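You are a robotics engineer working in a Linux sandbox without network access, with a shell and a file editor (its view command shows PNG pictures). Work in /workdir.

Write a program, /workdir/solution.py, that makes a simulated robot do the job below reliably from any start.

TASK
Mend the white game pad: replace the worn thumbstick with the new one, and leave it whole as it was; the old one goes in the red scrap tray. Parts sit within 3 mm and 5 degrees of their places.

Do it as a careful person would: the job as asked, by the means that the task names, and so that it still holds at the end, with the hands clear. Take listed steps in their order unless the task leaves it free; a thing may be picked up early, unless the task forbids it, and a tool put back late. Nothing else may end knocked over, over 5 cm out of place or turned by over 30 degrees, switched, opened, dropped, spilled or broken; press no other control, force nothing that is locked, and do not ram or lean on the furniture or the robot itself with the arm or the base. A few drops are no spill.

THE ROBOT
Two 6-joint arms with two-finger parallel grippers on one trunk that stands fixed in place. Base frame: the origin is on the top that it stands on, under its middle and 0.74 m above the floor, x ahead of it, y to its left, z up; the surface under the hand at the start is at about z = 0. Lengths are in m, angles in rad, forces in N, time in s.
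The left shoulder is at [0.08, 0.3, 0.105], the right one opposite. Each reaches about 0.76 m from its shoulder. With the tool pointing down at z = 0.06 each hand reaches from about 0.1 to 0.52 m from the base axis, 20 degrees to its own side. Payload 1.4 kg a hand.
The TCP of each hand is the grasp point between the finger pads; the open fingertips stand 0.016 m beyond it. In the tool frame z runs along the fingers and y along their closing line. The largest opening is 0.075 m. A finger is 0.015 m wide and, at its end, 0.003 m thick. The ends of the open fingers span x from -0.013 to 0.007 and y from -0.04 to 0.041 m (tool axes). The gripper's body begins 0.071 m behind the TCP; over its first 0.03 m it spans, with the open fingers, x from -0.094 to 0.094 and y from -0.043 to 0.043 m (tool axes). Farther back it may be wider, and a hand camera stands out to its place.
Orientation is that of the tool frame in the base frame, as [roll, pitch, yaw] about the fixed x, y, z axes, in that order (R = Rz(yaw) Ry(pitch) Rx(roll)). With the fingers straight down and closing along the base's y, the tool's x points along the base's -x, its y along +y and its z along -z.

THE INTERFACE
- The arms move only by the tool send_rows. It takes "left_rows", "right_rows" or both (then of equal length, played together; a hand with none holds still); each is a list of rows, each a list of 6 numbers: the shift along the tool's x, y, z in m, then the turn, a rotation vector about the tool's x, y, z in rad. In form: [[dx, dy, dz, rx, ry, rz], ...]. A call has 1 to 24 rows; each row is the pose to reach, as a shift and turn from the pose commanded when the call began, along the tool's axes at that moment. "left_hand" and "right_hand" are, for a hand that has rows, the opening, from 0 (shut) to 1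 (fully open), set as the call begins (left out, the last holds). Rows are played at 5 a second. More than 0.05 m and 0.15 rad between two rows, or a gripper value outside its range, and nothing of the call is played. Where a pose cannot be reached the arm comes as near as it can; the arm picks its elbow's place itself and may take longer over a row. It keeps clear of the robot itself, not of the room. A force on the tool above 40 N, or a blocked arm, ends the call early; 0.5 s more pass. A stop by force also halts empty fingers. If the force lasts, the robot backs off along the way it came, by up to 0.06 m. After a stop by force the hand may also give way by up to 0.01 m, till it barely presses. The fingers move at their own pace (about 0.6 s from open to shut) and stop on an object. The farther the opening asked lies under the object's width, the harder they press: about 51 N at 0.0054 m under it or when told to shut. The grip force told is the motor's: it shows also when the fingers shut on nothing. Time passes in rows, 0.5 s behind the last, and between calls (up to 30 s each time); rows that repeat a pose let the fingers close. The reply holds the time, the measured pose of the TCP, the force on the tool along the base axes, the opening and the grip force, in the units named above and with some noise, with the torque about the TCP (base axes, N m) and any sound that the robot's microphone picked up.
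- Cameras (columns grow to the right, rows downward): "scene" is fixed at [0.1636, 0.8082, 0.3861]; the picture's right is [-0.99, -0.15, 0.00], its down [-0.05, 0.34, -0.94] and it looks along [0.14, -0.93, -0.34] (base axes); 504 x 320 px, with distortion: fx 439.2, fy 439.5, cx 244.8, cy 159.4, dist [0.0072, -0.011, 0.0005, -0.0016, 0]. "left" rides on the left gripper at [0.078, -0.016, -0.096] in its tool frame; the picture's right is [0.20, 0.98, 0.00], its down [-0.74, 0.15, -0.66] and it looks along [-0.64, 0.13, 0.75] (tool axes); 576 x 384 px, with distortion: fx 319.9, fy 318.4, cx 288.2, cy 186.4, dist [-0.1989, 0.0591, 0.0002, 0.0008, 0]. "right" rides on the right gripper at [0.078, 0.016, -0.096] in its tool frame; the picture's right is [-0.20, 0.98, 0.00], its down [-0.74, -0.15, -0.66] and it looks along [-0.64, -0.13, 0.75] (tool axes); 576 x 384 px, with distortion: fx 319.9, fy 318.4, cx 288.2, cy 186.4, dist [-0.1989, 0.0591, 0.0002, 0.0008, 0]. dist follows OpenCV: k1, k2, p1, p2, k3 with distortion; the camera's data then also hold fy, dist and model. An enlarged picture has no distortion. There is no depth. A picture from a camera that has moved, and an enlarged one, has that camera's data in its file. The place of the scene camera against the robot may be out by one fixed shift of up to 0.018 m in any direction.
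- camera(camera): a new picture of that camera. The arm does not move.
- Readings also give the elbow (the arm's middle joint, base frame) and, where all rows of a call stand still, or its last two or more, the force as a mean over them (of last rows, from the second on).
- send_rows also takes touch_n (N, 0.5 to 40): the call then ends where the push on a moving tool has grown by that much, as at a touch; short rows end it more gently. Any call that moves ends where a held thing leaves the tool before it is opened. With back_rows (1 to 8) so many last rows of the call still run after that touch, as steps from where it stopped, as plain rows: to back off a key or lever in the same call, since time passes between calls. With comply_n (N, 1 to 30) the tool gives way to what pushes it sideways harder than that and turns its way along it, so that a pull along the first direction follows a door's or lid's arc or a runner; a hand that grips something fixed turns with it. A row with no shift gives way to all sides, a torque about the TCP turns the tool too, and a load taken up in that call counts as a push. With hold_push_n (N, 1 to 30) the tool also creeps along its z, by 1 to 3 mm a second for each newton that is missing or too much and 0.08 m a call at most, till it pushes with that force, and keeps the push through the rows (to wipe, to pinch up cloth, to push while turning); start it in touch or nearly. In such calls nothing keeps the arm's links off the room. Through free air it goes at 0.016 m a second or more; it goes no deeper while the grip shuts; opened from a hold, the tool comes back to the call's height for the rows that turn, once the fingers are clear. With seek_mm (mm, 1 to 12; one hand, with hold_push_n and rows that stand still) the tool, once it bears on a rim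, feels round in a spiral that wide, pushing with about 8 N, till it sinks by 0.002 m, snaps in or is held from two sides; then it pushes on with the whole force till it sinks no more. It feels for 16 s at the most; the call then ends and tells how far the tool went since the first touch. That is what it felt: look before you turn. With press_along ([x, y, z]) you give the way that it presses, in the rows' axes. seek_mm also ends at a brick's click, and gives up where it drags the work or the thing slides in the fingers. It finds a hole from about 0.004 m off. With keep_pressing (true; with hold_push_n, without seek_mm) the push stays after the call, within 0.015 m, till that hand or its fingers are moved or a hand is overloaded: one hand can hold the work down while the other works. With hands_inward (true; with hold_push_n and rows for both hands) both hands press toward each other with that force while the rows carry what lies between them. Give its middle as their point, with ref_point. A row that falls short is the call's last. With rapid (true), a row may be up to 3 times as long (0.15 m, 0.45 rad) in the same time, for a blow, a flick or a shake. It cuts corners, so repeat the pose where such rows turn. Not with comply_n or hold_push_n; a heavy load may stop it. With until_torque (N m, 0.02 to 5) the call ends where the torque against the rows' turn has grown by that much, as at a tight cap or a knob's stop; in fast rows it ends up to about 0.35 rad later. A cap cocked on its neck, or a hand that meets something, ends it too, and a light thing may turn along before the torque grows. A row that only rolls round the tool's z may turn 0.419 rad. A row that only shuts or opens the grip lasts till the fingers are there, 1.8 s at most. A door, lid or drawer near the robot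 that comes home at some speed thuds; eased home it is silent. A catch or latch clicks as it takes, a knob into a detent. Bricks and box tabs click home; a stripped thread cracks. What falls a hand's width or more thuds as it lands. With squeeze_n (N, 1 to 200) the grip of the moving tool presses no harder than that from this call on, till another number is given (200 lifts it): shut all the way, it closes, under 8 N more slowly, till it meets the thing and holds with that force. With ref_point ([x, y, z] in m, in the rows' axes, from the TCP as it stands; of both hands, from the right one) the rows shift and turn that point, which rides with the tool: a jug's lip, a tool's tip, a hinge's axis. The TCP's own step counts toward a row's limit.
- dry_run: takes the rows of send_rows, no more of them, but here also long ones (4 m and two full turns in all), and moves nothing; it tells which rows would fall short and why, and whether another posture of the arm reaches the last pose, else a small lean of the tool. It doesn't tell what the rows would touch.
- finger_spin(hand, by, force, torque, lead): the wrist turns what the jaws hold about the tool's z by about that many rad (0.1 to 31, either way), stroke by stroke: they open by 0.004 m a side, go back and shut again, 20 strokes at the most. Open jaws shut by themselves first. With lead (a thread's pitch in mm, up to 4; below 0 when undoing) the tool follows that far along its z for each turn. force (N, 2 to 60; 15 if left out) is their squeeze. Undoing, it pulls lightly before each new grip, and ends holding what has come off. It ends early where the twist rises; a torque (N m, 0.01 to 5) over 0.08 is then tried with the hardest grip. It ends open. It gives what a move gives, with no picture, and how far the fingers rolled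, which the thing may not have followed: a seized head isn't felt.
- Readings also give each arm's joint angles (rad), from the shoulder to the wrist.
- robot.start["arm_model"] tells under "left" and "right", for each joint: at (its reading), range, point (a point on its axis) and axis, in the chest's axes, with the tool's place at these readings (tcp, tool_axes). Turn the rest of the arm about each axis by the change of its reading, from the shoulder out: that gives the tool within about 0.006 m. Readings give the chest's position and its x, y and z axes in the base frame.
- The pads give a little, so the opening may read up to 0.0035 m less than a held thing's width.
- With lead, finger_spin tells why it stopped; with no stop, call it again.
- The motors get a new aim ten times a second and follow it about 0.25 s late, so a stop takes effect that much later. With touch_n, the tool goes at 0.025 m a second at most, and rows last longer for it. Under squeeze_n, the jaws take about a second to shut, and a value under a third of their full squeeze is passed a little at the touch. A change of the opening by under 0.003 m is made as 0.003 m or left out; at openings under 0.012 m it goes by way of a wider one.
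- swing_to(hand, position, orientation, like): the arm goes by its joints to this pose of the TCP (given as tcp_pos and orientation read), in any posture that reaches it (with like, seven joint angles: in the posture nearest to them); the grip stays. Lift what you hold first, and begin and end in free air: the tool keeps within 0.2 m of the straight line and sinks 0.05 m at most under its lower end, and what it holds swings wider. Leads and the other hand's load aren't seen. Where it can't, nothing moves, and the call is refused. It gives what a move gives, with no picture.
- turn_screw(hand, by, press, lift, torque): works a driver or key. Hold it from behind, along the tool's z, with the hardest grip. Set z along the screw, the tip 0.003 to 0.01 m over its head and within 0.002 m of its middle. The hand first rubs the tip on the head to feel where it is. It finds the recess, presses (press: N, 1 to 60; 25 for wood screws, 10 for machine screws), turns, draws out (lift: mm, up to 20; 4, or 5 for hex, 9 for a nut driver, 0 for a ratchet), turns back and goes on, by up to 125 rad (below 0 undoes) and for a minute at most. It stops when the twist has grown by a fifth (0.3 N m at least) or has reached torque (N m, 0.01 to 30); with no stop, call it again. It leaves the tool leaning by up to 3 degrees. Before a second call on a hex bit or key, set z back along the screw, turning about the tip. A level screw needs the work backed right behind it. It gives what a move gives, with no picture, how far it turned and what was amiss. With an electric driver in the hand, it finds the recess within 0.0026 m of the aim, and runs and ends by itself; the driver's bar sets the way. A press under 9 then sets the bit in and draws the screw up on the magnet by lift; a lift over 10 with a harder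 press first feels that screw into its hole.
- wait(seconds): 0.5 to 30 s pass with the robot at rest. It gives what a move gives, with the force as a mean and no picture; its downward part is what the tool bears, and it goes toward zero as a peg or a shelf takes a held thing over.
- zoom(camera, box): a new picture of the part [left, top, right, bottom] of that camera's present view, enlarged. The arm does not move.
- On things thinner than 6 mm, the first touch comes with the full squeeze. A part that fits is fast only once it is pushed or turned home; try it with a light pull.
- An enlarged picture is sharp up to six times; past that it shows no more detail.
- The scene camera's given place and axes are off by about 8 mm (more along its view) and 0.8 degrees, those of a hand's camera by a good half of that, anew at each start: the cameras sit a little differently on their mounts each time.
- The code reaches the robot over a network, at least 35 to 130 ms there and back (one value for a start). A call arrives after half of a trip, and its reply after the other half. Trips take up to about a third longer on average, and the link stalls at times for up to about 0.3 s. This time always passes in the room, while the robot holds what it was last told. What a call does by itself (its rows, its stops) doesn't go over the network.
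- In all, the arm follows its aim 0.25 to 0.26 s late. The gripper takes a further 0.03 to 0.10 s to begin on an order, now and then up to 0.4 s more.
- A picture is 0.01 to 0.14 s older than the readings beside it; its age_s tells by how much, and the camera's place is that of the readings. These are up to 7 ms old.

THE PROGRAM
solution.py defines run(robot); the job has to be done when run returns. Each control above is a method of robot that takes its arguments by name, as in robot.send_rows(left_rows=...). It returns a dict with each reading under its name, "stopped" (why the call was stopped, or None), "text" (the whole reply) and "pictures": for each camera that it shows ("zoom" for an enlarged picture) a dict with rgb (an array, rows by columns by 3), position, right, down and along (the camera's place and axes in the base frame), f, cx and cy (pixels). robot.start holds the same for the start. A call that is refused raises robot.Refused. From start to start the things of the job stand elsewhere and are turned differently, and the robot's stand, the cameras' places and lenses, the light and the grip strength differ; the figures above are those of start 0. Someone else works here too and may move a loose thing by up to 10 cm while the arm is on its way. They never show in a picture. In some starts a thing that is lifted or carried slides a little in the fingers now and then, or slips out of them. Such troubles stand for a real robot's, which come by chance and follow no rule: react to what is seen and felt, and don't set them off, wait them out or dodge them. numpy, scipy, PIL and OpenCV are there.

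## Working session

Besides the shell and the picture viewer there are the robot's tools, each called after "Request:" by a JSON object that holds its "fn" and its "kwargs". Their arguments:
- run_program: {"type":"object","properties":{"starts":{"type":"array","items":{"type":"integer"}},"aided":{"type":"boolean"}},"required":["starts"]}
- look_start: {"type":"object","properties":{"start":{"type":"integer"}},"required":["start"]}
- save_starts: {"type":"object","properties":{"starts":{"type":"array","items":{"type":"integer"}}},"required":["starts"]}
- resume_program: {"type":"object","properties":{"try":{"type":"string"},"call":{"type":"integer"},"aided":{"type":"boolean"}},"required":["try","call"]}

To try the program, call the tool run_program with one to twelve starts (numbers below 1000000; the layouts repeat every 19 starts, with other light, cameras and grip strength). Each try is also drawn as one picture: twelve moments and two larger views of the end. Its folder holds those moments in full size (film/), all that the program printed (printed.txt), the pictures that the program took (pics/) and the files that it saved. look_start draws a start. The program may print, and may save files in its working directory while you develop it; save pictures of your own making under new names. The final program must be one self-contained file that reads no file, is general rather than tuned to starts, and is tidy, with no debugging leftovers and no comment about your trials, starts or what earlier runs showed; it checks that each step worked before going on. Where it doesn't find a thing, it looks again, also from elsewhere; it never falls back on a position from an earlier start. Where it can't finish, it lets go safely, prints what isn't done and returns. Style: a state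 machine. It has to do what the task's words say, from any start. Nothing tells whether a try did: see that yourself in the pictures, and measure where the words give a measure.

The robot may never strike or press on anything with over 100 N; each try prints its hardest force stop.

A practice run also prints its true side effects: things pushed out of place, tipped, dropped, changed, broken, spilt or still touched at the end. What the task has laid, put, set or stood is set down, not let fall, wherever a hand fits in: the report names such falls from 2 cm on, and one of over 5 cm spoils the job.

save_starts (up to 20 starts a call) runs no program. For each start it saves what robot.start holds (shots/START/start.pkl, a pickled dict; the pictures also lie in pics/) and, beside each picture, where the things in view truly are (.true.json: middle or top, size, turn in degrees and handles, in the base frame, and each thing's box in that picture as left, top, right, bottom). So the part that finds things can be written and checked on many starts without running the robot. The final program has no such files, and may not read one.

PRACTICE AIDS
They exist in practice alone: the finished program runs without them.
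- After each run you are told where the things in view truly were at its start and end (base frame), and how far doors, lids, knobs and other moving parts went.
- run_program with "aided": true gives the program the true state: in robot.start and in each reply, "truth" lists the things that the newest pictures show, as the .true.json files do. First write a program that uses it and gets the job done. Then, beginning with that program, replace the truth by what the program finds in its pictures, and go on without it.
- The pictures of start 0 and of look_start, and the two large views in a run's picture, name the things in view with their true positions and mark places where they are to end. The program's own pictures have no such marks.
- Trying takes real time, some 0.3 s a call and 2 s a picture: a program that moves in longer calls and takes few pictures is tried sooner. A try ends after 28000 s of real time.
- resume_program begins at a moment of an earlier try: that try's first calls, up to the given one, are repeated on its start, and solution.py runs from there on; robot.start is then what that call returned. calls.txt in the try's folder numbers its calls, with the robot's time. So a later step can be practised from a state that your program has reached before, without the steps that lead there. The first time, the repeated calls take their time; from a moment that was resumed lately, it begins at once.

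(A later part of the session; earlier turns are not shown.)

```bash
cd /workdir; cat src/g_job.py
```

```text
# --------------------------------------------------------------------------
# The job, as a state machine that works through a list of steps.  Each step
# takes one part to one goal; each state does its work, checks it, and names
# the next state.
# --------------------------------------------------------------------------
ASIDE, AT_WORK, IN_TRAY, AT_HOME = "aside", "to the work place", "into the tray", "back to its place"
ON_SEAT, CHECKED = "onto its seat", "checked"
STICK_CHECKS = [(SOUND, CHECKED), (NEW, CHECKED)]
STEPS = ([(NEW, ASIDE), (PAD, AT_WORK)] + [(part, ASIDE) for part in (CROSS, DISC, PLATE, CAP, BRACKET)]
         + [(SOUND, CHECKED), (WORN, IN_TRAY), (NEW, ON_SEAT), (SOUND, CHECKED), (BRACKET, ON_SEAT)] + STICK_CHECKS
         + [(part, ON_SEAT) for part in (CAP, PLATE, CROSS, DISC)] + [(PAD, AT_HOME)])
# Where the search for a thing begins; one that looks the same when turned is taken to face this way.
LEFT_SIDE, RIGHT_SIDE, NEAR_SIDE = flat(350, 130, 0), flat(330, -190, 0), flat(270, -90, 0, -PI / 2)
SQUEEZE = 45
GAP = 3.5  # a part is lined up this far short of what it has to slip over
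NUDGES = [(0, 0), (0, 0), (0, 0), (0.8, 0), (-0.8, 0), (0, 0.8), (0, -0.8)]
EASES = [(0.13, 0), (0.06, 0), (0.1, -0.25), (0.1, 0.25)]  # room left to the joints' ends, and the hand's lean
EASY_TWIST = 1.3  # of the wrist
TRAY_FLOOR = 4.0
SEATED = np.array([2.0, 1.8, 0.07])  # how far off its seat a part may be: mm aside, mm up, rad
MOST_TROUBLES, MOST_STATES = 5, 150  # in one step
ALL_TROUBLES = 25


class Mender(Bench):
    def __init__(self, robot):
        super().__init__(robot)
        self.steps = list(STEPS)
        self.home = None  # where the pad stood
        self.arm = self.grasp = self.opening = self.target = None  # how the present step is done
        self.last_leg = False  # whether the target is the step's goal
        self.last_seen = None  # where a part was when it went missing
        self.states = self.troubles = self.all_troubles = 0

    @property
    def part(self):
        return self.steps[0][0]

    @property
    def goal(self):
        return self.steps[0][1]

    def run(self, state="survey"):
        while state:
            self.states += 1
            if self.states > MOST_STATES or self.troubles > MOST_TROUBLES or self.all_troubles > ALL_TROUBLES:
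                state = "give_up"
            try:
                state = getattr(self, "state_" + state)()
            except Trouble as trouble:
                print(f"Trouble in state '{state}': {trouble}")
                self.troubles, self.all_troubles = self.troubles + 1, self.all_troubles + 1
                state = "recover"

    # ---- choosing what to do ----

    def state_survey(self):
        for arm in (self.left, self.right):
            arm.resync()
            arm.calibrate()
        for arm in (self.left, self.right):
            if not arm.calibrated and not any(arm.calibrate() for _ in self.lookouts(arm.tool, [arm])):
                raise Trouble(f"the {arm.side} camera does not make out the fingertips")
        for thing, side in ((PAD, LEFT_SIDE), (TRAY, RIGHT_SIDE), (NEW, NEAR_SIDE)):
            if thing not in self.places and not self.hunt(thing, side):
                raise Trouble(f"the {thing.name} is nowhere to be seen")
        self.work = next((place for place in (shifted(WORK, (0, y, 0)) for y in (0, 20, 40, 60))
                          if TRAY.gaps(self.places[TRAY], apply(place, PAD.footprint())).min() > 10), WORK)
        return "plan"

    def goal_poses(self):
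        """The poses that would meet the present step's goal, the best first."""
        part, goal = self.steps[0]
        if goal == ASIDE:
            return list(itertools.islice(self.free_spots(part, part.spot, [yaw_of(WORK)]), 12))
        if goal == IN_TRAY:
            return [flat(*self.places[TRAY][:2, 3], TRAY_FLOOR)]
        if goal == ON_SEAT:
            return [self.places[PAD] @ self.seats[part]]
        if goal == AT_WORK:
            return [self.work]
        return [self.home @ flat(0, 0, 0, yaw) for yaw in (0, 0.1, -0.1, 0.2, -0.2)]

    def ways(self, start, ends, arms, margin, lean, any_facing=False):
        """Each (arm, grasp, start, end) with which one hand can take the part to one of the ends.

        With `any_facing`, the start is given turned to suit the hand; else the grasp is turned.
        """
        part = self.part
        count = 1 if part in self.fitted else max(part.folds, 2)
        turns = [flat(0, 0, 0, 2 * PI * k / count) for k in range(count)]
        grasp = shifted(part.grasp, -part.deeper * UP) if part in self.fitted else part.grasp
        pivot = pose((0, 0, part.grasp[2, 3] - part.waist))
        grasp = grasp @ pivot @ pose(rotation=rot((0, lean, 0))) @ inv(pivot)
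        holds = [(grasp, start @ turn) if any_facing else (turn @ grasp, start) for turn in turns]
        for arm in arms:
            near = [(grasp, frame) for grasp, frame in holds if arm.reaches(frame @ grasp, margin)]
            near.sort(key=lambda hold: max(abs(arm.chain.seed(hold[1] @ hold[0])[5]), EASY_TWIST))
            for (grasp, frame), end in itertools.product(near, ends):
                if arm.reaches(end @ grasp, margin):
                    yield arm, grasp, frame, end

    def first_leg(self, margin, lean):
        """The way to the goal, or else to a spot where the part changes hands or is gripped anew."""
        part, goal = self.steps[0]
        start, ends, both = self.place_of(part), self.goal_poses(), (self.left, self.right)
        first_arms = both[:1] if part.hold and part in self.fitted else both
        last_arms = both[:1] if goal == ON_SEAT else first_arms
        any_facing = part.folds > 1 and goal != ASIDE
        way = next(self.ways(start, ends, last_arms, margin, lean, any_facing), None)
        self.last_leg = way is not None
        if way is None:
            yaws = yaw_of(WORK) + np.array([0, -0.6, -1.2, 0.6, 1.2, 1.8, -1.8][:1 if part.folds > 1 else None])
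            spots = itertools.islice(self.free_spots(part, part.spot or WORK[:2, 3], yaws), 80)
            way = next((first for spot in spots for first in self.ways(start, [spot], first_arms, margin, lean)
                        if next(self.ways(spot, ends, last_arms, margin, 0, any_facing), None)), None)
        return way

    def pad_astray(self):
        shift, turn = distance(self.work, self.places[PAD])
        return shift > 45 or turn > 15 * DEG

    def is_snapped(self, part):
        return bool(part.hold) and part in self.fitted and self.fast >= self.push_fits()

    def goal_is_met(self):
        part, goal = self.steps[0]
        if part in self.fitted:
            return False
        if goal == IN_TRAY:
            return TRAY.gaps(self.places[TRAY], apply(self.places[part], part.corners(-1))).max() == 0
        return goal == ASIDE and part not in self.askew and self.is_clear(part, self.places[part])

    def state_plan(self):
        if not self.steps:
            return "finish"
        part, goal = self.steps[0]
        if goal == CHECKED:
            return "review"
        if self.goal_is_met():
            return "next"
        if part in self.askew:
            return "plan_pinch"
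        if part is not PAD and (part in self.fitted or goal == ON_SEAT) and self.pad_astray():
            self.steps.insert(0, (PAD, AT_WORK))
            return "plan"
        way = next(filter(None, itertools.starmap(self.first_leg, EASES)), None)
        loose = part is not PAD and part not in self.fitted
        opening = way and (self.opening_for(part, way[2], way[1]) if loose else part.opening)
        if not opening and loose:
            return "plan_pinch"
        if not opening:
            raise Trouble(f"no hand can take the {part.name} {goal}")
        self.arm, self.grasp, start, self.target = way
        self.width, self.opening = part.width, opening
        if loose:
            self.places[part] = start
        return "steady" if self.is_snapped(part) else "find"

    def state_plan_pinch(self):
        """A part that lies badly is taken in whatever way it can be, and first set down in the open."""
        way = self.pinch_for(self.part)
        if way is None:
            raise Trouble(f"the fingers cannot get at the {self.part.name}")
        self.arm, self.grasp, self.width, self.opening = way
        self.target = None
        return "find"

    # ---- taking a part ----

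    def state_steady(self):
        hold = self.part.hold
        if self.pressing != hold:
            self.reach_for_pad(hold)
            if not any(self.glance(self.right, PAD, *limits) for limits in ((20, 0.08), (60, 0.24))):
                self.seek(PAD)
                return "plan"
            if self.pad_astray():
                self.let_pad_go()
                return "plan"
            self.hold_pad_down()
        return "find"

    def seek(self, thing):
        """Looks all over for a thing that is not where it was."""
        before = self.places[thing]
        self.let_pad_go()
        try:
            if not self.hunt(thing, before):
                raise Trouble(f"the {thing.name} is nowhere to be seen")
        finally:
            self.places.setdefault(thing, before)

    def state_find(self):
        part, arm = self.part, self.arm
        thing = PAD if part in self.fitted else part
        if not self.is_snapped(part):
            self.let_pad_go()
        self.make_way_for(arm)
        before = self.places[thing]
        self.travel(arm, self.place_of(part) @ self.grasp, opening=self.opening)
        if part in self.askew:
            self.glance(arm, PAD, 20, 0.06)
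            self.follow(arm, part, 12, 0.08)
        elif not self.glance(arm, thing):
            self.seek(thing)
            return "plan"
        if thing is PAD and self.home is None:
            self.tell_sticks_apart()
        if part in self.fitted and not part.hold and np.any(self.off_seat(arm, part) > SEATED):
            raise Trouble(f"the {part.name} is not on its seat")
        if self.target is None and not self.hand_fits(part, self.places[part], self.grasp, self.width, self.opening):
            return "plan"
        return "grasp" if distance(before, self.places[thing])[0] < 30 else "plan"

    def tell_sticks_apart(self):
        """The sound stick has a teal ring on a black cap; the worn one is pale."""
        spots = np.array([(x, y, 55.3) for x in range(-7, 8) for y in range(-7, 8) if np.hypot(x, y) < 7.5])
        caps = apply(self.places[PAD], [spots + (*place, 0) for place in STICK_PLACES])
        view = self.arm.picture(np.vstack(caps), most=2)
        colours = view.sample(view.pixels(caps))
        teal = np.percentile(colours @ (-1, 0.5, 0.5) / (colours.mean(2) + 15), 85, axis=1)
        if np.ptp(teal) < 0.3:
            raise Trouble("the worn thumbstick cannot be told from the sound one")
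        self.set_worn_side(int(np.argmin(teal)))

    def state_grasp(self):
        part, arm = self.part, self.arm
        thing = PAD if part in self.fitted else part
        across = 1.3 if part in self.fitted else 2.3  # a loose part slides to the middle
        for attempt in range(9):
            target = self.place_of(part) @ self.grasp
            above = arm.tool[2, 3] - target[2, 3]
            lead_in = arm.route(shifted(target, above * UP), shifted(target, 14 * UP), step=15) if above > 16 else None
            arm.land(arm.nearly(target), lead_in=lead_in)
            self.follow(arm, thing)
            miss = twist(inv(self.place_of(part) @ self.grasp) @ arm.tool)
            miss[2] -= np.clip(miss[2], -min(1.3 * attempt, 2.0), 0)  # the fingertips may bear on what is below
            if np.all(np.abs(miss) < np.array([1.3, across, 1.0, 0.03, 0.03, 0.03]) * (1 + 0.17 * attempt)):
                break
        else:
            raise Trouble(f"the fingers do not get into place around the {part.name}")
        if part is PAD and self.home is None:
            self.home = self.places[PAD]
        self.in_hand = inv(arm.tool) @ self.place_of(part)
        self.in_hand[1, 3] -= (self.in_hand @ self.grasp)[1, 3]
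        arm.grip(0, SQUEEZE)
        if not self.grips(arm):
            raise Trouble(f"the fingers have not shut on the {part.name}")
        self.holder, self.carried = arm, part
        self.opening = self.width + part.opening - part.width  # enough to let go of it
        if part in self.fitted:
            self.fitted.remove(part)
            return "pull" if part.hold else "lift"
        self.forget(part)
        if self.target is None:
            self.check_grip()
            return "unload"
        return "carry"

    def carried_off_seat(self):
        """The carried part's pose in the frame of its seat."""
        return inv(self.places[PAD] @ self.seats[self.part]) @ self.arm.tool @ self.in_hand

    def measure(self):
        """Looks at the carried part and at the pad; the part's height over its seat."""
        self.check_grip()
        self.follow(self.arm, PAD)
        return self.carried_off_seat()[2, 3]

    def over_seat(self, height, nudge=(0, 0)):
        """The tool's pose with the carried part that high over its seat."""
        return self.places[PAD] @ self.seats[self.part] @ pose((*nudge, height)) @ inv(self.in_hand)

    def state_pull(self):
        """Pulls harder and harder, with the pad held down as hard, until the part pops off."""
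        arm = self.arm
        links, start, holding = arm.links, arm.tool[2, 3], self.right.links
        for force in range(6, 34, 3):
            if self.pressing:
                self.bear_down(holding, np.clip(force, *HOLD_DOWN))
            arm.strain(links, (force - 3, force - 1.5, force, force))
            if self.fast <= self.push_fits() or arm.tool[2, 3] > start + 10:
                break
        if self.fast <= self.push_fits() or self.measure() > 7:
            self.fast = self.push_fits()
            return "lift"
        arm.strain(links, (3, 0, -2, 0))
        raise Trouble(f"the {self.part.name} does not come off")

    def state_lift(self):
        part, arm = self.part, self.arm
        if self.measure() < 22 and part is BRACKET:
            # Its holes are barely wider than the caps of the loose sticks.
            arm.go(self.over_seat(13), step=4)
            self.line_up(19, -GAP - 2, run_up=0.5)
            arm.dip(-18)
        top = part.entries[0][0]
        arm.go(self.over_seat(top + 10), step=6)
        if self.fast > self.push_fits():
            return "pull"  # it has snapped in again
        if self.measure() < top:
            raise Trouble(f"the {part.name} has not come clear of the pad")
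        return "carry"

    # ---- putting it down ----

    def state_carry(self):
        part, arm = self.part, self.arm
        self.travel(arm, self.target @ inv(self.in_hand))
        if self.last_leg and self.goal in (IN_TRAY, ON_SEAT):
            thing, before = TRAY if self.goal == IN_TRAY else PAD, self.goal_poses()[0]
            seen = self.glance(arm, thing)
            if not seen:
                self.seek(thing)
            self.target = self.goal_poses()[0] @ inv(before) @ self.target
            if not seen:
                return "carry"
        self.check_grip()
        if not (self.last_leg and self.goal == ON_SEAT):
            return "set_down"
        if apply(inv(self.in_hand), FINGER_LENGTH * UP)[2] > part.high[2] - 3.5:
            raise Trouble(f"the {part.name} has slid to the very fingertips")
        return "fit"

    def state_set_down(self):
        part, arm = self.part, self.arm
        target = self.target @ inv(self.in_hand)
        arm.go(pose((*target[:2, 3], arm.tool[2, 3]), target[:3, :3]), shifted(target, 6 * UP), step=12)
        arm.touch_down()
        self.last_seen = arm.tool @ self.in_hand
        self.let_go(WIDER)
        if tilt_of(self.target) > 0.1:
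            return "locate"
        self.places[part] = levelled(self.last_seen, TRAY_FLOOR if self.last_leg and self.goal == IN_TRAY else 0)
        self.follow(arm, part, 8)
        return "next" if self.last_leg else "plan"

    def let_go(self, wider=0):
        """Opens the fingers and draws them back clear of the part."""
        arm, top = self.holder, apply(self.in_hand, self.carried.corners())[:, 2].min()
        arm.grip(self.opening + wider)
        self.holder = self.carried = None
        arm.go(arm.tool @ pose(-max(FINGER_LENGTH + 10 - top, 20) * UP), step=10)

    def line_up(self, height, gap, run_up=1.0, nudge=(0, 0)):
        """Brings the part to `gap` over a height, so that a dip takes it through that height dead centre."""
        part, arm = self.part, self.arm
        checked = False
        for attempt in range(24):
            target = self.over_seat(height, nudge)
            above = arm.tool[2, 3] - target[2, 3]
            through = arm.chain.forward(arm.dipped(arm.links, above))
            miss = twist(inv(target @ self.in_hand) @ through @ self.in_hand)
            stray = np.hypot(*miss[:2]) + 0.5 * part.high[0] * abs(miss[5])
            if stray < 0.5 + 0.03 * attempt and np.abs(miss[3:]).max() < 0.03 and abs(above - gap) < 2.5:
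                if checked:
                    return
                self.measure()
                checked = True
            else:
                lead_in = None
                if above > gap + 16:
                    lead_in = arm.route(shifted(target, above * UP), shifted(target, (gap + 14) * UP), step=8)
                arm.land(arm.dipped(arm.nearly(target), -gap), run_up, lead_in)
                checked = False
        raise Trouble(f"the {part.name} does not line up with its seat")

    def state_fit(self):
        """Lowers the part past one post or socket after the other; where it catches, it is lined up anew."""
        part, arm = self.part, self.arm
        height = np.inf
        for top, past in part.entries:
            for attempt, nudge in enumerate(NUDGES):
                if height < past:
                    break
                self.line_up(top - 2, GAP + 2, 1.0 if (top, past) == part.entries[0] else 0.5, nudge)
                arm.dip(GAP + top - past + 5.5)
                height = self.measure() - 0.3 * attempt
                if height >= past:
                    arm.dip(height - top - GAP)
            if height >= past:
                raise Trouble(f"the {part.name} does not slip into place")
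        return "release"

    def state_release(self):
        self.arm.strain(self.arm.links, (-2, -4, -4, 0))
        self.let_go()
        self.fitted.append(self.part)
        return "inspect"

    def state_inspect(self):
        part, arm = self.part, self.arm
        self.follow(arm, PAD)
        off = self.off_seat(arm, part)
        if self.is_snapped(part):
            if np.isfinite(off[0]) and np.any(off > SEATED):
                self.steps.insert(0, (part, ASIDE))
                raise Trouble(f"the {part.name} has snapped in askew")
            return "next"
        if np.any(off > SEATED + (0, 1.2 * bool(part.hold), 0)):
            raise Trouble(f"the {part.name} is not on its seat")
        return "press" if part.hold else "next"

    def looks_seated(self, part):
        """Looks from above whether a fitted part is on its seat."""
        self.make_way_for(self.left)
        self.travel(self.left, self.place_of(part) @ part.grasp, opening=60)
        self.glance(self.left, PAD)
        return np.all(self.off_seat(self.left, part) < SEATED + (0, 1.2 * bool(part.hold), 0))

    def state_review(self):
        """A stick that has left its socket is fitted anew; the bracket comes off for that."""
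        stick = self.part
        if self.looks_seated(stick):
            return "next"
        parts = [BRACKET, stick] if BRACKET in self.fitted else [stick]
        self.steps[:0] = [(part, ASIDE) for part in parts] + [(part, ON_SEAT) for part in parts[::-1]]
        raise Trouble(f"the {stick.name} is not on its seat")

    def state_press(self):
        """Presses the part just fitted, and then any other that may have come loose, until all have snapped."""
        others = [part for part in (PLATE, CROSS) if part in self.fitted and part is not self.part]
        for part in [self.part] * 2 + others + [self.part]:
            self.press_home(part)
            if self.fast >= self.push_fits():
                self.fast = self.push_fits()
                return "inspect"
        if self.troubles:
            print(f"No snap was heard from the {self.part.name}.")
            self.fast = self.push_fits()
        raise Trouble(f"the {self.part.name} does not snap home")

    def press_home(self, part):
        """A push fit goes home under the shut fingertips, which leave it free to sit straight."""
        arm, before = self.arm, self.fast
        tip = self.seats[part] @ pointing_down((0, 0, part.high[2] + FINGER_LENGTH), part.push_yaw)
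        arm.go(shifted(self.places[PAD] @ tip, 20 * UP))
        arm.grip(0)
        if arm.width > 4:
            raise Trouble("the fingers do not shut")
        arm.dip(self.poise(arm, tip, 3, 1.6) + 3)
        links = arm.links
        for force in range(6, 35, 4):
            arm.strain(links, (2 - force, -force, -force))
            if self.fast > before:
                break
        arm.strain(links, np.linspace(-force, 0, 7))
        arm.go(shifted(arm.tool, 25 * UP), step=10)
        arm.grip(part.opening)

    def state_next(self):
        part, goal = self.steps.pop(0)
        print(f"Done: {part.name} {goal}")
        self.states, self.troubles, self.fast = 0, 0, self.push_fits()
        return "plan"

    # ---- setting things right ----

    def free_hand(self):
        """Opens the working hand and raises it."""
        arm, self.holder, self.carried = self.arm, None, None
        arm.grip(max(self.opening, arm.width))
        arm.go(shifted(arm.tool, max(95 - arm.tool[2, 3], 5) * UP), step=10)

    def state_recover(self):
        """Frees the hands, unless one still has the part."""
        for arm in (self.left, self.right):
            arm.sag, arm.friction = arm.sag / 2, (arm.friction + FRICTION) / 2
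        if not self.steps or self.arm is None:
            return "survey" if self.steps else "finish"
        part = self.part
        if self.holder:
            self.last_seen = self.arm.tool @ self.in_hand
        elif part in self.fitted or part in self.places:
            self.last_seen = self.place_of(part)
        if self.holder and self.grips(self.holder) and not self.rests_on_seat():
            self.let_pad_go()
            return "unload"
        self.free_hand()
        self.let_pad_go()
        return "plan" if self.goal == CHECKED else "locate"

    def rests_on_seat(self):
        """Whether the part in the fingers is so near its seat that it can be let go there."""
        if self.part is PAD or self.target is None:
            return False
        off, snapped = self.carried_off_seat(), self.fast > self.push_fits()
        return np.linalg.norm(off[:3, 3]) < (12 if snapped else 3) and (snapped or tilt_of(off) < 0.1)

    def check_sticks_first(self):
        """A bracket that has gone wrong on its way on may have moved the sticks."""
        if self.steps[0] == (BRACKET, ON_SEAT):
            self.steps[:0] = [(BRACKET, ASIDE)] + STICK_CHECKS

    def state_unload(self):
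        """The part in the fingers is laid in the open, to be gripped anew."""
        part, arm, grasp = self.part, self.arm, inv(self.in_hand)
        frame = arm.tool @ self.in_hand
        self.check_sticks_first()
        yaws = yaw_of(frame) + np.array([0, 0.6, -0.6, 1.2, -1.2, 1.8, -1.8, 2.5, -2.5])
        spots = map(self.righted, itertools.islice(self.free_spots(part, part.spot or frame[:2, 3], yaws), 1500))
        self.target = next((spot for spot in spots if arm.reaches(spot @ grasp, 0.12)
                            and self.hand_fits(part, shifted(spot, UP), grasp, self.width)), None)
        self.last_leg = False
        if self.target is None:
            raise Trouble(f"there is no room to set the {part.name} down")
        if part is PAD:
            return "carry"
        off = self.carried_off_seat()[:3, 3]
        return "lift" if np.hypot(*off[:2]) < 7 and off[2] < part.entries[0][0] - 2 else "carry"

    def state_locate(self):
        """Looks for the part on its seat, then near where it was, then all over."""
        part, near = self.part, self.last_seen
        if part is not PAD and self.over_pad(near[:3, 3], 20):
            self.forget(part)
            self.fitted += [part] * (part not in self.fitted)
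            if self.is_snapped(part) or self.looks_seated(part):
                self.arm = self.left
                return "inspect" if self.goal == ON_SEAT else "plan"
            self.fitted.remove(part)
        self.check_sticks_first()
        likely = (0.6, 0.8) if part.long else (PI, PI)  # how far it may have turned and tilted
        if (part is not PAD and self.look_around(part, near, *likely) or self.hunt(part, near)
                or part is not PAD and self.look_around(part, near, PI, PI)):
            return "plan"
        raise Trouble(f"the {part.name} is nowhere to be seen")

    # ---- ending ----

    def state_finish(self):
        self.rest(self.right)
        self.rest(self.left)
        print("The game pad is mended.")

    def state_give_up(self):
        """Sets down what is held, takes the hands away, and tells what is left to do."""
        actions = [self.let_pad_go]
        if self.holder:
            actions.append(lambda: self.holder.touch_down(16))
        if self.arm:
            actions.append(self.free_hand)
        for action in actions + [lambda: self.rest(self.right), lambda: self.rest(self.left)]:
            try:
                action()
            except Trouble as trouble:
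                print(f"While giving up: {trouble}")
        for part, goal in self.steps:
            print(f"Not done: {part.name} {goal}")


def run(robot):
    Mender(robot).run()
```

```bash
cd /workdir; cat src/f_bench.py
```

```text
# --------------------------------------------------------------------------
# The bench: what stands where, how to find it, and how to get there.
# --------------------------------------------------------------------------
WORK = flat(320, 70, 0, -35 * DEG)  # both hands reach the pad here
SPARE_ROOM = (215, -65), (445, 335)  # parts may be laid aside between these corners
CLEARANCE, EMPTY_CLEARANCE = 14.0, 24.0  # under a carried part, and under empty fingers
WIDER = 16  # on the open mat, the fingers open this much more
HOLD_DOWN = 10, 18  # the least and the most force with which the pad is held down
LOOSE = spread(8, 8, 8, 0.15, 0.15, 0.15)
SKY = 1e6 * UP
MOST_LEAN = 35 * DEG  # of a hand near the mat
WEAK_MATCH, GOOD_MATCH, SURE_MATCH = 0.3, 0.45, 0.52
# Where the left hand rests and where it looks from (x, y, yaw); the right one's are mirrored.
REST = (330, 330, 0.0)
LOOKOUTS = [(250, 110, 0.0), (250, 215, 0.0), (330, 140, 0.0), (260, 150, -1.4), (250, 10, 0.0),
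            (260, 210, 1.3), (350, 300, 0.0), (370, 240, -1.4), (230, 320, 0.0), (330, 300, 1.4)]


class Bench:
    """The two arms, and the program's belief about the things before them."""

    def __init__(self, robot):
        self.left, self.right = Arm(robot, "left", self.listen), Arm(robot, "right", self.listen)
        self.places = {}  # poses of the things on the mat
        self.askew = set()  # those of them that do not stand flat on it
        self.fitted = [CROSS, DISC, PLATE, CAP, BRACKET, WORN, SOUND]  # what is on the pad
        self.seats = {part: part.seat for part in self.fitted}
        self.set_worn_side(0)
        self.holder = self.carried = self.in_hand = None  # arm, part, and its pose in the tool's frame
        self.width = 0.0  # of the part, where it is held
        self.pressing = None  # the point of the pad that the right hand holds down
        self.work = WORK
        self.fast = self.push_fits()  # how many push fits are home, by their sounds

    def listen(self, reply):
        heard = "".join(line for line in reply["text"].splitlines() if line.startswith("heard"))
        self.fast += heard.count("snap") - heard.count("pop")
        if reply.get("stopped"):
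            for arm in (self.left, self.right):
                arm.halt(reply)

    def push_fits(self):
        return sum(bool(part.hold) for part in self.fitted)

    def set_worn_side(self, side):
        self.seats[WORN] = self.seats[NEW] = flat(*STICK_PLACES[side], 14)
        self.seats[SOUND] = flat(*STICK_PLACES[1 - side], 14)

    def place_of(self, part):
        return self.places[PAD] @ self.seats[part] if part in self.fitted else self.places[part]

    def over_pad(self, point, margin=0.0):
        """Whether a point lies over the part of the pad that the face plate covers."""
        return PAD in self.places and PLATE.gaps(self.places[PAD], [point])[0] <= margin

    def shape_of(self, part, without=None):
        if part is not PAD:
            return part.shape
        return sum((p.shape.placed(self.seats[p]) for p in self.fitted if p is not without), PAD.shape)

    def in_the_way(self, part):
        """All else that may hide a part from a camera."""
        shape = Shape()
        for other, frame in self.places.items():
            if other is not part and not (other is PAD and part in self.fitted):
                shape += self.shape_of(other).placed(frame, hiding_only=True)
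        if part in self.fitted:
            shape += self.shape_of(PAD, without=part).placed(self.places[PAD], hiding_only=True)
        if self.carried not in (None, part):
            shape += self.shape_of(self.carried).placed(self.holder.tool @ self.in_hand, hiding_only=True)
        return shape

    # ---- seeing ----

    def match(self, view, part, guess, covariance, reach, turn):
        """The best fit of a part near a guess."""
        shape, others = self.shape_of(part), self.in_the_way(part)
        fit = refine(view, shape, guess, guess, covariance, others)
        if fit.score < 0.6:
            eye, depths = view.camera[:3, 3], (0.93, 1, 1.07) if reach > 10 else (1,)
            steps = 20 * np.arange(-int(reach / 20 + 0.3), int(reach / 20 + 0.3) + 1)
            points = [guess[:3, 3] + (x, y, 0) for x in steps for y in steps if np.hypot(x, y) < reach + 6]
            yaws = np.linspace(-turn, turn, 2 * int(turn / 0.1 + 0.5) + 1) if turn > 0.05 else (0,)
            frames = [pose(eye + depth * (point - eye), rot(yaw * UP) @ guess[:3, :3])
                      for point in points for depth in depths for yaw in yaws]
            starts = search(view, shape, frames, min(reach, 15), others, shrink=4 if reach > 10 else 3)
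            fit = best([fit] + [refine(view, shape, s, guess, covariance, others) for s in starts])
        return fit

    def pore_over(self, view, part, guess, reach, most_turn, most_tilt, step):
        """The best fits of a part that may be shifted, turned and tilted from a guess; no two of them alike."""
        eye, middle, others = view.camera[:3, 3], apply(guess, part.middle), self.in_the_way(part)
        most_turn = min(most_turn, PI / part.folds) if part.folds <= 4 else 0
        turns = [guess[:3, :3] @ turn for turn in attitudes(most_turn, most_tilt, step)]
        frames = [pose(eye + depth * (middle - eye) - turn @ part.middle, turn)
                  for turn in turns for depth in np.exp(0.3 * min(step, 0.3) * np.arange(-2, 3))]
        fits = [Fit(frame, None) for frame in [guess] + search(view, part.marked, frames, reach, keep=40)]
        for keep in (12, 6):
            fits = [refine(view, part.marked, fit.frame, fit.frame, LOOSE, others) for fit in fits]
            fits = [fit for fit in fits if -12 < part.lowest(fit.frame) < 62]
            fits.sort(key=lambda fit: -fit.proof)
            fits = [fit for i, fit in enumerate(fits)
                    if all(distance(fit.frame, better.frame)[0] > 2 for better in fits[:i])][:keep]
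        return fits

    def trace_askew(self, part, guess, arm, reach=8.0):
        """Looks for a part that lies askew near a guess; the best fit."""
        view = arm.picture(apply(guess, part.corners(reach)))
        fit = refine(view, part.marked, guess, guess, LOOSE, self.in_the_way(part))
        for _ in range(2):
            if fit.proof < 0.72:
                fit = max([fit] + self.pore_over(view, part, guess, reach, 0.1, 0.3, 0.1), key=lambda f: f.proof)
                guess = fit.frame
        # Its distance is less sure than that it is not in the mat.
        ray = fit.frame[:3, 3] - view.camera[:3, 3]
        fit.frame = shifted(fit.frame, ray / ray[2] * np.clip(-part.lowest(fit.frame), 0, 5))
        return fit

    def sight(self, arm, part, guess, reach=6.0, turn=0.04, sure=False):
        """Looks for a thing near a guess; its pose, or None."""
        if part in self.askew:
            fit = self.trace_askew(part, guess, arm, reach)
            return fit.frame if fit.proof > GOOD_MATCH else None
        view = arm.picture(apply(guess, part.corners(0.7 * reach)))
        covariance = arm.expect(guess, reach / 2, turn)
        fit = self.match(view, part, guess, covariance, reach, turn)
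        least = WEAK_MATCH if reach < 8 and distance(guess, fit.frame)[0] < 2 else GOOD_MATCH
        if fit.score < least or fit.share < 0.07 or (sure and fit.proof < SURE_MATCH):
            return None
        # The tray's plain outline is too vague to correct the arm by.
        return levelled(fit.frame if part is TRAY else arm.learn(fit, guess, covariance), guess[2, 3])

    def glance(self, arm, part, reach=40.0, turn=0.12):
        """Renews the place of a thing; tells whether it was seen."""
        frame = self.sight(arm, part, self.places[part], reach, turn)
        if frame is not None:
            self.places[part] = frame
        return frame is not None

    def follow(self, arm, part, reach=6.0, turn=0.04):
        """Renews the place of a thing that should not have gone far."""
        if not any(self.glance(arm, part, reach * wider, turn * wider) for wider in (1, 3)):
            raise Trouble(f"the {part.name} is not where it was")
        return self.places[part]

    def scan(self, arm, part):
        """Looks for a thing anywhere in the hand's present view; its pose, or None."""
        view, size = arm.picture(), np.linalg.norm(part.high - part.low)
        tiles = np.array([(x, y, 0.0) for x in range(170, 520, 45) for y in range(-340, 450, 45)])
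        local = apply(inv(view.camera), tiles)
        tiles = tiles[view.spans(local, -10) & (np.linalg.norm(local, axis=1) < 400)]
        yaws = np.arange(0, 2 * PI / part.folds, 0.175 if size > 60 else 0.27)
        frames = [flat(*tile, yaw) for tile in tiles for yaw in yaws]
        tried = []
        for frame in search(view, self.shape_of(part), frames, 26, self.in_the_way(part),
                            shrink=4 if size > 100 else 2, keep=40):
            guess = flat(*view.on_level(view.pixels(frame[:3, 3]), 0), yaw_of(frame))
            taken = any(thing.gaps(place, [guess[:3, 3]])[0] == 0 for thing, place in self.places.items()
                        if thing is not PAD) or self.over_pad(guess[:3, 3])
            if len(tried) < 4 and not taken and all(distance(guess, t)[0] > 12 for t in tried):
                tried.append(guess)
                found = self.sight(arm, part, guess, 14, 0.2 if size > 60 else PI / part.folds, sure=True)
                if found is not None:
                    return found
        return None

    def lookouts(self, near, arms):
        """Takes a hand to one lookout after the other, beginning near a pose; yields its arm there."""
        lookouts = [(arm, self.mirrored(arm, place, 130)) for place in LOOKOUTS for arm in arms]
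        lookouts.sort(key=lambda item: np.linalg.norm(apply(item[1], (-40, 0, 146))[:2] - near[:2, 3]))
        for arm, lookout in lookouts:
            self.make_way_for(arm)
            self.travel(arm, lookout, opening=None if self.holder else 75)
            yield arm

    def hunt(self, part, near):
        """Looks all over the mat for a thing that stands on it; tells whether it was found."""
        self.forget(part)
        for arm in self.lookouts(near, [self.holder] if self.holder else [self.left, self.right]):
            frame = self.scan(arm, part)
            if frame is not None:
                turn = yaw_of(frame) - yaw_of(near)
                self.places[part] = frame @ flat(0, 0, 0, wrap(turn, 2 * PI / part.folds) - turn)
                return True
        return False

    def look_around(self, part, near, most_turn, most_tilt):
        """Looks from three sides for a part that has fallen; tells whether it was found."""
        arm = self.left if near[1, 3] > -60 else self.right
        self.make_way_for(arm)
        self.forget(part)
        for side in (0, 1.1, -1.1):
            lookout = pointing_down((*near[:2, 3], 112), yaw_of(WORK) * (arm is self.left) + side) @ pose((20, 0, 0))
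            self.travel(arm, lookout, opening=75)
            self.glance(arm, PAD)
            view = arm.picture(apply(levelled(near, 15), part.corners(35)))
            guess = levelled(near, 25 - part.middle[2])
            rough = self.pore_over(view, part, guess, 50, most_turn, most_tilt, 0.25 if part.long else 0.33)
            fit = max((self.trace_askew(part, f.frame, arm) for f in rough[:3] if f.proof > WEAK_MATCH),
                      key=lambda f: f.proof, default=Fit(None, None))
            if fit.proof > SURE_MATCH:
                frame = None
                if tilt_of(fit.frame) < (0.07 if part.long else 0.2) and fit.frame[2, 3] < 9:
                    guess = flat(*view.on_level(view.pixels(fit.frame[:3, 3]), 0), yaw_of(fit.frame))
                    frame = self.sight(arm, part, guess, sure=True)
                if frame is None:
                    frame = fit.frame
                    self.askew.add(part)
                self.places[part] = frame
                return True
        return False

    def forget(self, part):
        self.places.pop(part, None)
        self.askew.discard(part)

    def check_grip(self):
        """Renews the pose of the carried part in the hand, where it may have slid downwards."""
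        arm, part = self.holder, self.carried
        if not self.grips(arm):
            raise Trouble(f"the {part.name} has slipped out of the fingers")
        guess = arm.tool @ self.in_hand
        view = arm.picture(np.vstack([apply(shifted(guess, z * UP), part.corners(3)) for z in (0, -6)]))
        axes = np.kron(np.eye(2), self.in_hand[:3, :3])
        covariance = axes.T @ spread(0.6, 0.5, 1.5, 0.02, 0.05, 0.02) @ axes
        others = self.in_the_way(part).placed(pose(-1.5 * UP))  # so that its seat does not seem to swallow it
        fit = refine(view, self.shape_of(part), guess, guess, covariance, others)
        for slide, turn in ((3, 0), (8, 0.1), (14, 0)):
            if fit.score < 0.55:
                slid = self.match(view, part, shifted(guess, -slide * UP), 9 * covariance, 8, turn)
                risen = slid.frame[2, 3] - guess[2, 3]
                if slid.score > max(fit.score + 0.1, GOOD_MATCH) and risen < (3.5 if slid.score > 0.85 else 1.5):
                    fit = slid
        if fit.score < WEAK_MATCH:
            raise Trouble(f"the {part.name} is not in the fingers as it should be")
        if fit.score > GOOD_MATCH:
            self.in_hand = inv(arm.tool) @ fit.frame

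    def grips(self, arm):
        return abs(arm.width - self.width) < 2.5

    def off_seat(self, arm, part):
        """How far a fitted part is seen to be from its seat: (mm aside, mm up, rad)."""
        seat = self.place_of(part)
        view = arm.picture(apply(seat, part.corners(6)))
        fit = self.match(view, part, seat, spread(0.7, 0.7, 3, 0.05, 0.05, 0.08), 6, 0)
        off = twist(inv(seat) @ fit.frame) if fit.score > GOOD_MATCH else np.full(6, np.inf)
        return np.array([np.hypot(*off[:2]), off[2], np.linalg.norm(off[3:])])

    # ---- getting about ----

    @staticmethod
    def mirrored(arm, place, height):
        side = 1 if arm.side == "left" else -1
        return pointing_down((place[0], side * place[1], height), side * place[2])

    def headroom(self, points):
        """How far these points could sink before one of them is level with the mat or with a thing near it."""
        floor = np.zeros(len(points))
        for thing, frame in self.places.items():
            top = apply(frame, thing.corners())[:, 2].max()
            floor = np.maximum(floor, top * (thing.gaps(frame, points) < 20))
        return (points[:, 2] - floor).min()

    def travel(self, arm, target, opening=None):
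        """Takes a hand, and what it carries, over whatever stands between, to above the target."""
        if not arm.aim_known:
            arm.go(shifted(arm.tool, 8 * UP))
            arm.resync()
        start, points, clearance = arm.tool, hand_points(max(arm.width, opening or 0)), EMPTY_CLEARANCE
        if arm is self.holder:
            load = np.vstack([self.carried.plan(), self.carried.corners()])
            points, clearance = np.vstack([points, apply(self.in_hand, load)]), CLEARANCE
        # The hand turns the way that its wrist allows, which need not be the short one.
        swing = (arm.nearly(target) - arm.links) @ arm.chain.motion(arm.links)[1][5]
        unturned = pose(target[:3, 3], rot(-swing * UP) @ target[:3, :3])
        shift, turn = distance(start, unturned)
        poses = []
        for share in np.linspace(0, 1, int(max(shift / 25, (turn + abs(swing)) / 0.11)) + 2):
            tool = between(start, unturned, share)
            poses.append(pose(tool[:3, 3], rot(share * swing * UP) @ tool[:3, :3]))
        heights = [tool[2, 3] - self.headroom(apply(tool, points)) + clearance for tool in poses]
        for i, tool in enumerate(poses):
            height = max(heights[max(i - 1, 0):i + 2])
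            tool[2, 3] = height if arm is self.holder and 0 < i < len(poses) - 1 else max(height, tool[2, 3])
        if poses[0][2, 3] > start[2, 3] + 5:
            arm.go(poses[0])
        arm.go(*poses[1:], step=40, opening=opening)

    def rest(self, arm):
        if arm is self.right:
            self.let_pad_go()
        target = self.mirrored(arm, REST, 120)
        if distance(arm.tool, target)[0] > 40:
            self.travel(arm, target)

    def make_way_for(self, arm):
        if arm is self.right:
            self.let_pad_go()
            self.rest(self.left)
        elif self.pressing is None:
            self.rest(self.right)

    def is_clear(self, part, frame):
        """Whether a part would stand clear of everything else, and of the work place."""
        others = [(thing, place) for thing, place in self.places.items() if thing is not part]
        if part is not PAD:
            others.append((PAD, self.work))
        return all(thing.gaps(place, apply(frame, part.footprint())).min() > 16
                   and part.gaps(frame, apply(place, thing.footprint())).min() > 16 for thing, place in others)

    def free_spots(self, part, near, yaws):
        """Poses in which a part would stand clear, the nearest first."""
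        (left, low), (right, high) = SPARE_ROOM
        spots = [tuple(near)] + list(itertools.product(range(left, right, 15), range(low, high, 15)))
        for spot, yaw in itertools.product(sorted(spots, key=lambda s: np.linalg.norm(np.subtract(s, near))), yaws):
            points = apply(flat(*spot, 0, yaw), part.footprint())
            inside = np.all((points[:, :2] > (left - 5, low - 5)) & (points[:, :2] < (right + 5, high + 5)))
            if inside and self.is_clear(part, flat(*spot, 0, yaw)):
                yield flat(*spot, 0, yaw)

    def hand_fits(self, part, frame, grasp, width, opening=None):
        """Whether the hand can be at a part without meeting anything; with an opening, also come down around it."""
        tool, gaps = frame @ grasp, np.linspace(width, (opening or width) + 2, 3)
        swept = apply(tool, np.vstack([hand_points(gap) for gap in gaps]))
        if swept[:, 2].min() < 0.3 or self.in_the_way(part).hides(swept - 0.5 * UP, SKY).any():
            return False
        itself = part.shape.placed(frame, hiding_only=True)
        return not (opening and itself.hides(apply(tool, hand_points(opening - 2)), SKY).any())

    def opening_for(self, part, frame, grasp):
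        """How wide the fingers have room to be when they come down around a part on the mat, or None."""
        openings = min(part.opening + WIDER, 75), part.opening
        return next((wide for wide in openings if self.hand_fits(part, frame, grasp, part.width, wide)), None)

    def pinch_for(self, part):
        """The best (arm, grasp, width, opening) for a part that lies askew or hemmed in, or None."""
        frame, options = self.places[part], []
        for (pinch, width), pitch in itertools.product(part.pinches(), np.arange(0, 360, 8) * DEG):
            tips = pinch @ pose(rotation=rot((0, pitch, 0)))
            before, after = lean_of(frame @ tips), lean_of(tips)  # as it lies, and with the part upright
            if before < MOST_LEAN + 0.02:
                cost = 0.5 * before + after + 2 * max(after - MOST_LEAN, 0) + abs(pinch[0, 3]) / 150
                options += [(cost - depth / 20 - gap / 100, tips @ pose((0, 0, depth - FINGER_LENGTH)), width, gap)
                            for depth in (7, 5, 3, 1, -1) for gap in (14, 8)]
        options.sort(key=lambda option: option[0])
        for arm in (self.left, self.right):
            for _, grasp, width, gap in options[:3000]:
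                if self.hand_fits(part, frame, grasp, width, width + gap) and arm.reaches(frame @ grasp, 0.1):
                    return arm, grasp, width, width + gap
        return None

    def righted(self, spot):
        """The pose in which the carried part can be left at a spot, as upright as the hand can lean."""
        tool = spot @ inv(self.in_hand)
        back = rot(unit(np.cross(UP, tool[:3, 2])) * max(lean_of(tool) - MOST_LEAN, 0))
        frame = pose(apply(spot, self.carried.middle) - back @ spot[:3, :3] @ self.carried.middle, back @ spot[:3, :3])
        hand = apply(frame @ inv(self.in_hand), hand_points(self.width))
        return shifted(frame, -min(hand[:, 2].min(), self.carried.lowest(frame)) * UP)

    # ---- pressing with shut fingers ----

    def poise(self, arm, target, gap, tolerance):
        """Brings the tool to `gap` over a pose in the pad's frame, so that a dip will take it there."""
        for attempt in range(8):
            arm.land(arm.dipped(arm.nearly(self.places[PAD] @ target), -gap))
            aim = self.follow(arm, PAD) @ target
            above = arm.tool[2, 3] - aim[2, 3]
            miss = arm.chain.forward(arm.dipped(arm.links, above))[:2, 3] - aim[:2, 3]
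            if np.linalg.norm(miss) < tolerance * (1 + 0.15 * attempt):
                return above
        raise Trouble(f"the {arm.side} fingertips do not get into place")

    @staticmethod
    def leaning(hold, up=0.0, back=0.0):
        """The right tool in the pad's frame, leaning away over the grips, with its tip at a hold."""
        axes = rot(PI / 2 * UP) @ rot((0, -hold[3], 0)) @ pointing_down((0, 0, 0))[:3, :3] @ rot(-PI / 2 * UP)
        return pose(np.add(hold[:3], (0, -back, up)) - FINGER_LENGTH * axes[:, 2], axes)

    def reach_for_pad(self, hold):
        """Brings the right hand's shut fingers near enough to the pad for a good look."""
        arm = self.right
        self.make_way_for(arm)
        if not arm.aim_known:
            arm.resync()
        arm.go(*(self.places[PAD] @ self.leaning((0,) + hold[1:], *off) for off in ((70, 110), (45, 35))), opening=0)
        self.pressing = hold

    def hold_pad_down(self):
        """Sets those fingers on the pad and presses."""
        arm, hold = self.right, self.pressing
        arm.go(*(self.places[PAD] @ self.leaning(hold, *off) for off in ((40, 30), (14, 5))))
        self.follow(arm, PAD, 8)
        arm.dip(self.poise(arm, self.leaning(hold), 5, 2.5) + 2)
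        self.bear_down(arm.links, 2, 4.5, 7, HOLD_DOWN[0])

    def bear_down(self, links, *forces):
        self.right.strain(links, -np.r_[forces, forces[-1]])
        if distance(self.right.chain.forward(links), self.right.tool)[0] > 12:
            raise Trouble("the right fingers have slid off the game pad")

    def let_pad_go(self):
        if self.pressing is not None:
            arm, self.pressing = self.right, None
            arm.strain(arm.links, (-6, -3, 0))
            away = self.places[PAD][:3, :3] @ (0, -1, 0)
            arm.go(shifted(arm.tool, 25 * UP + 10 * away), shifted(arm.tool, 65 * UP + 110 * away))
```

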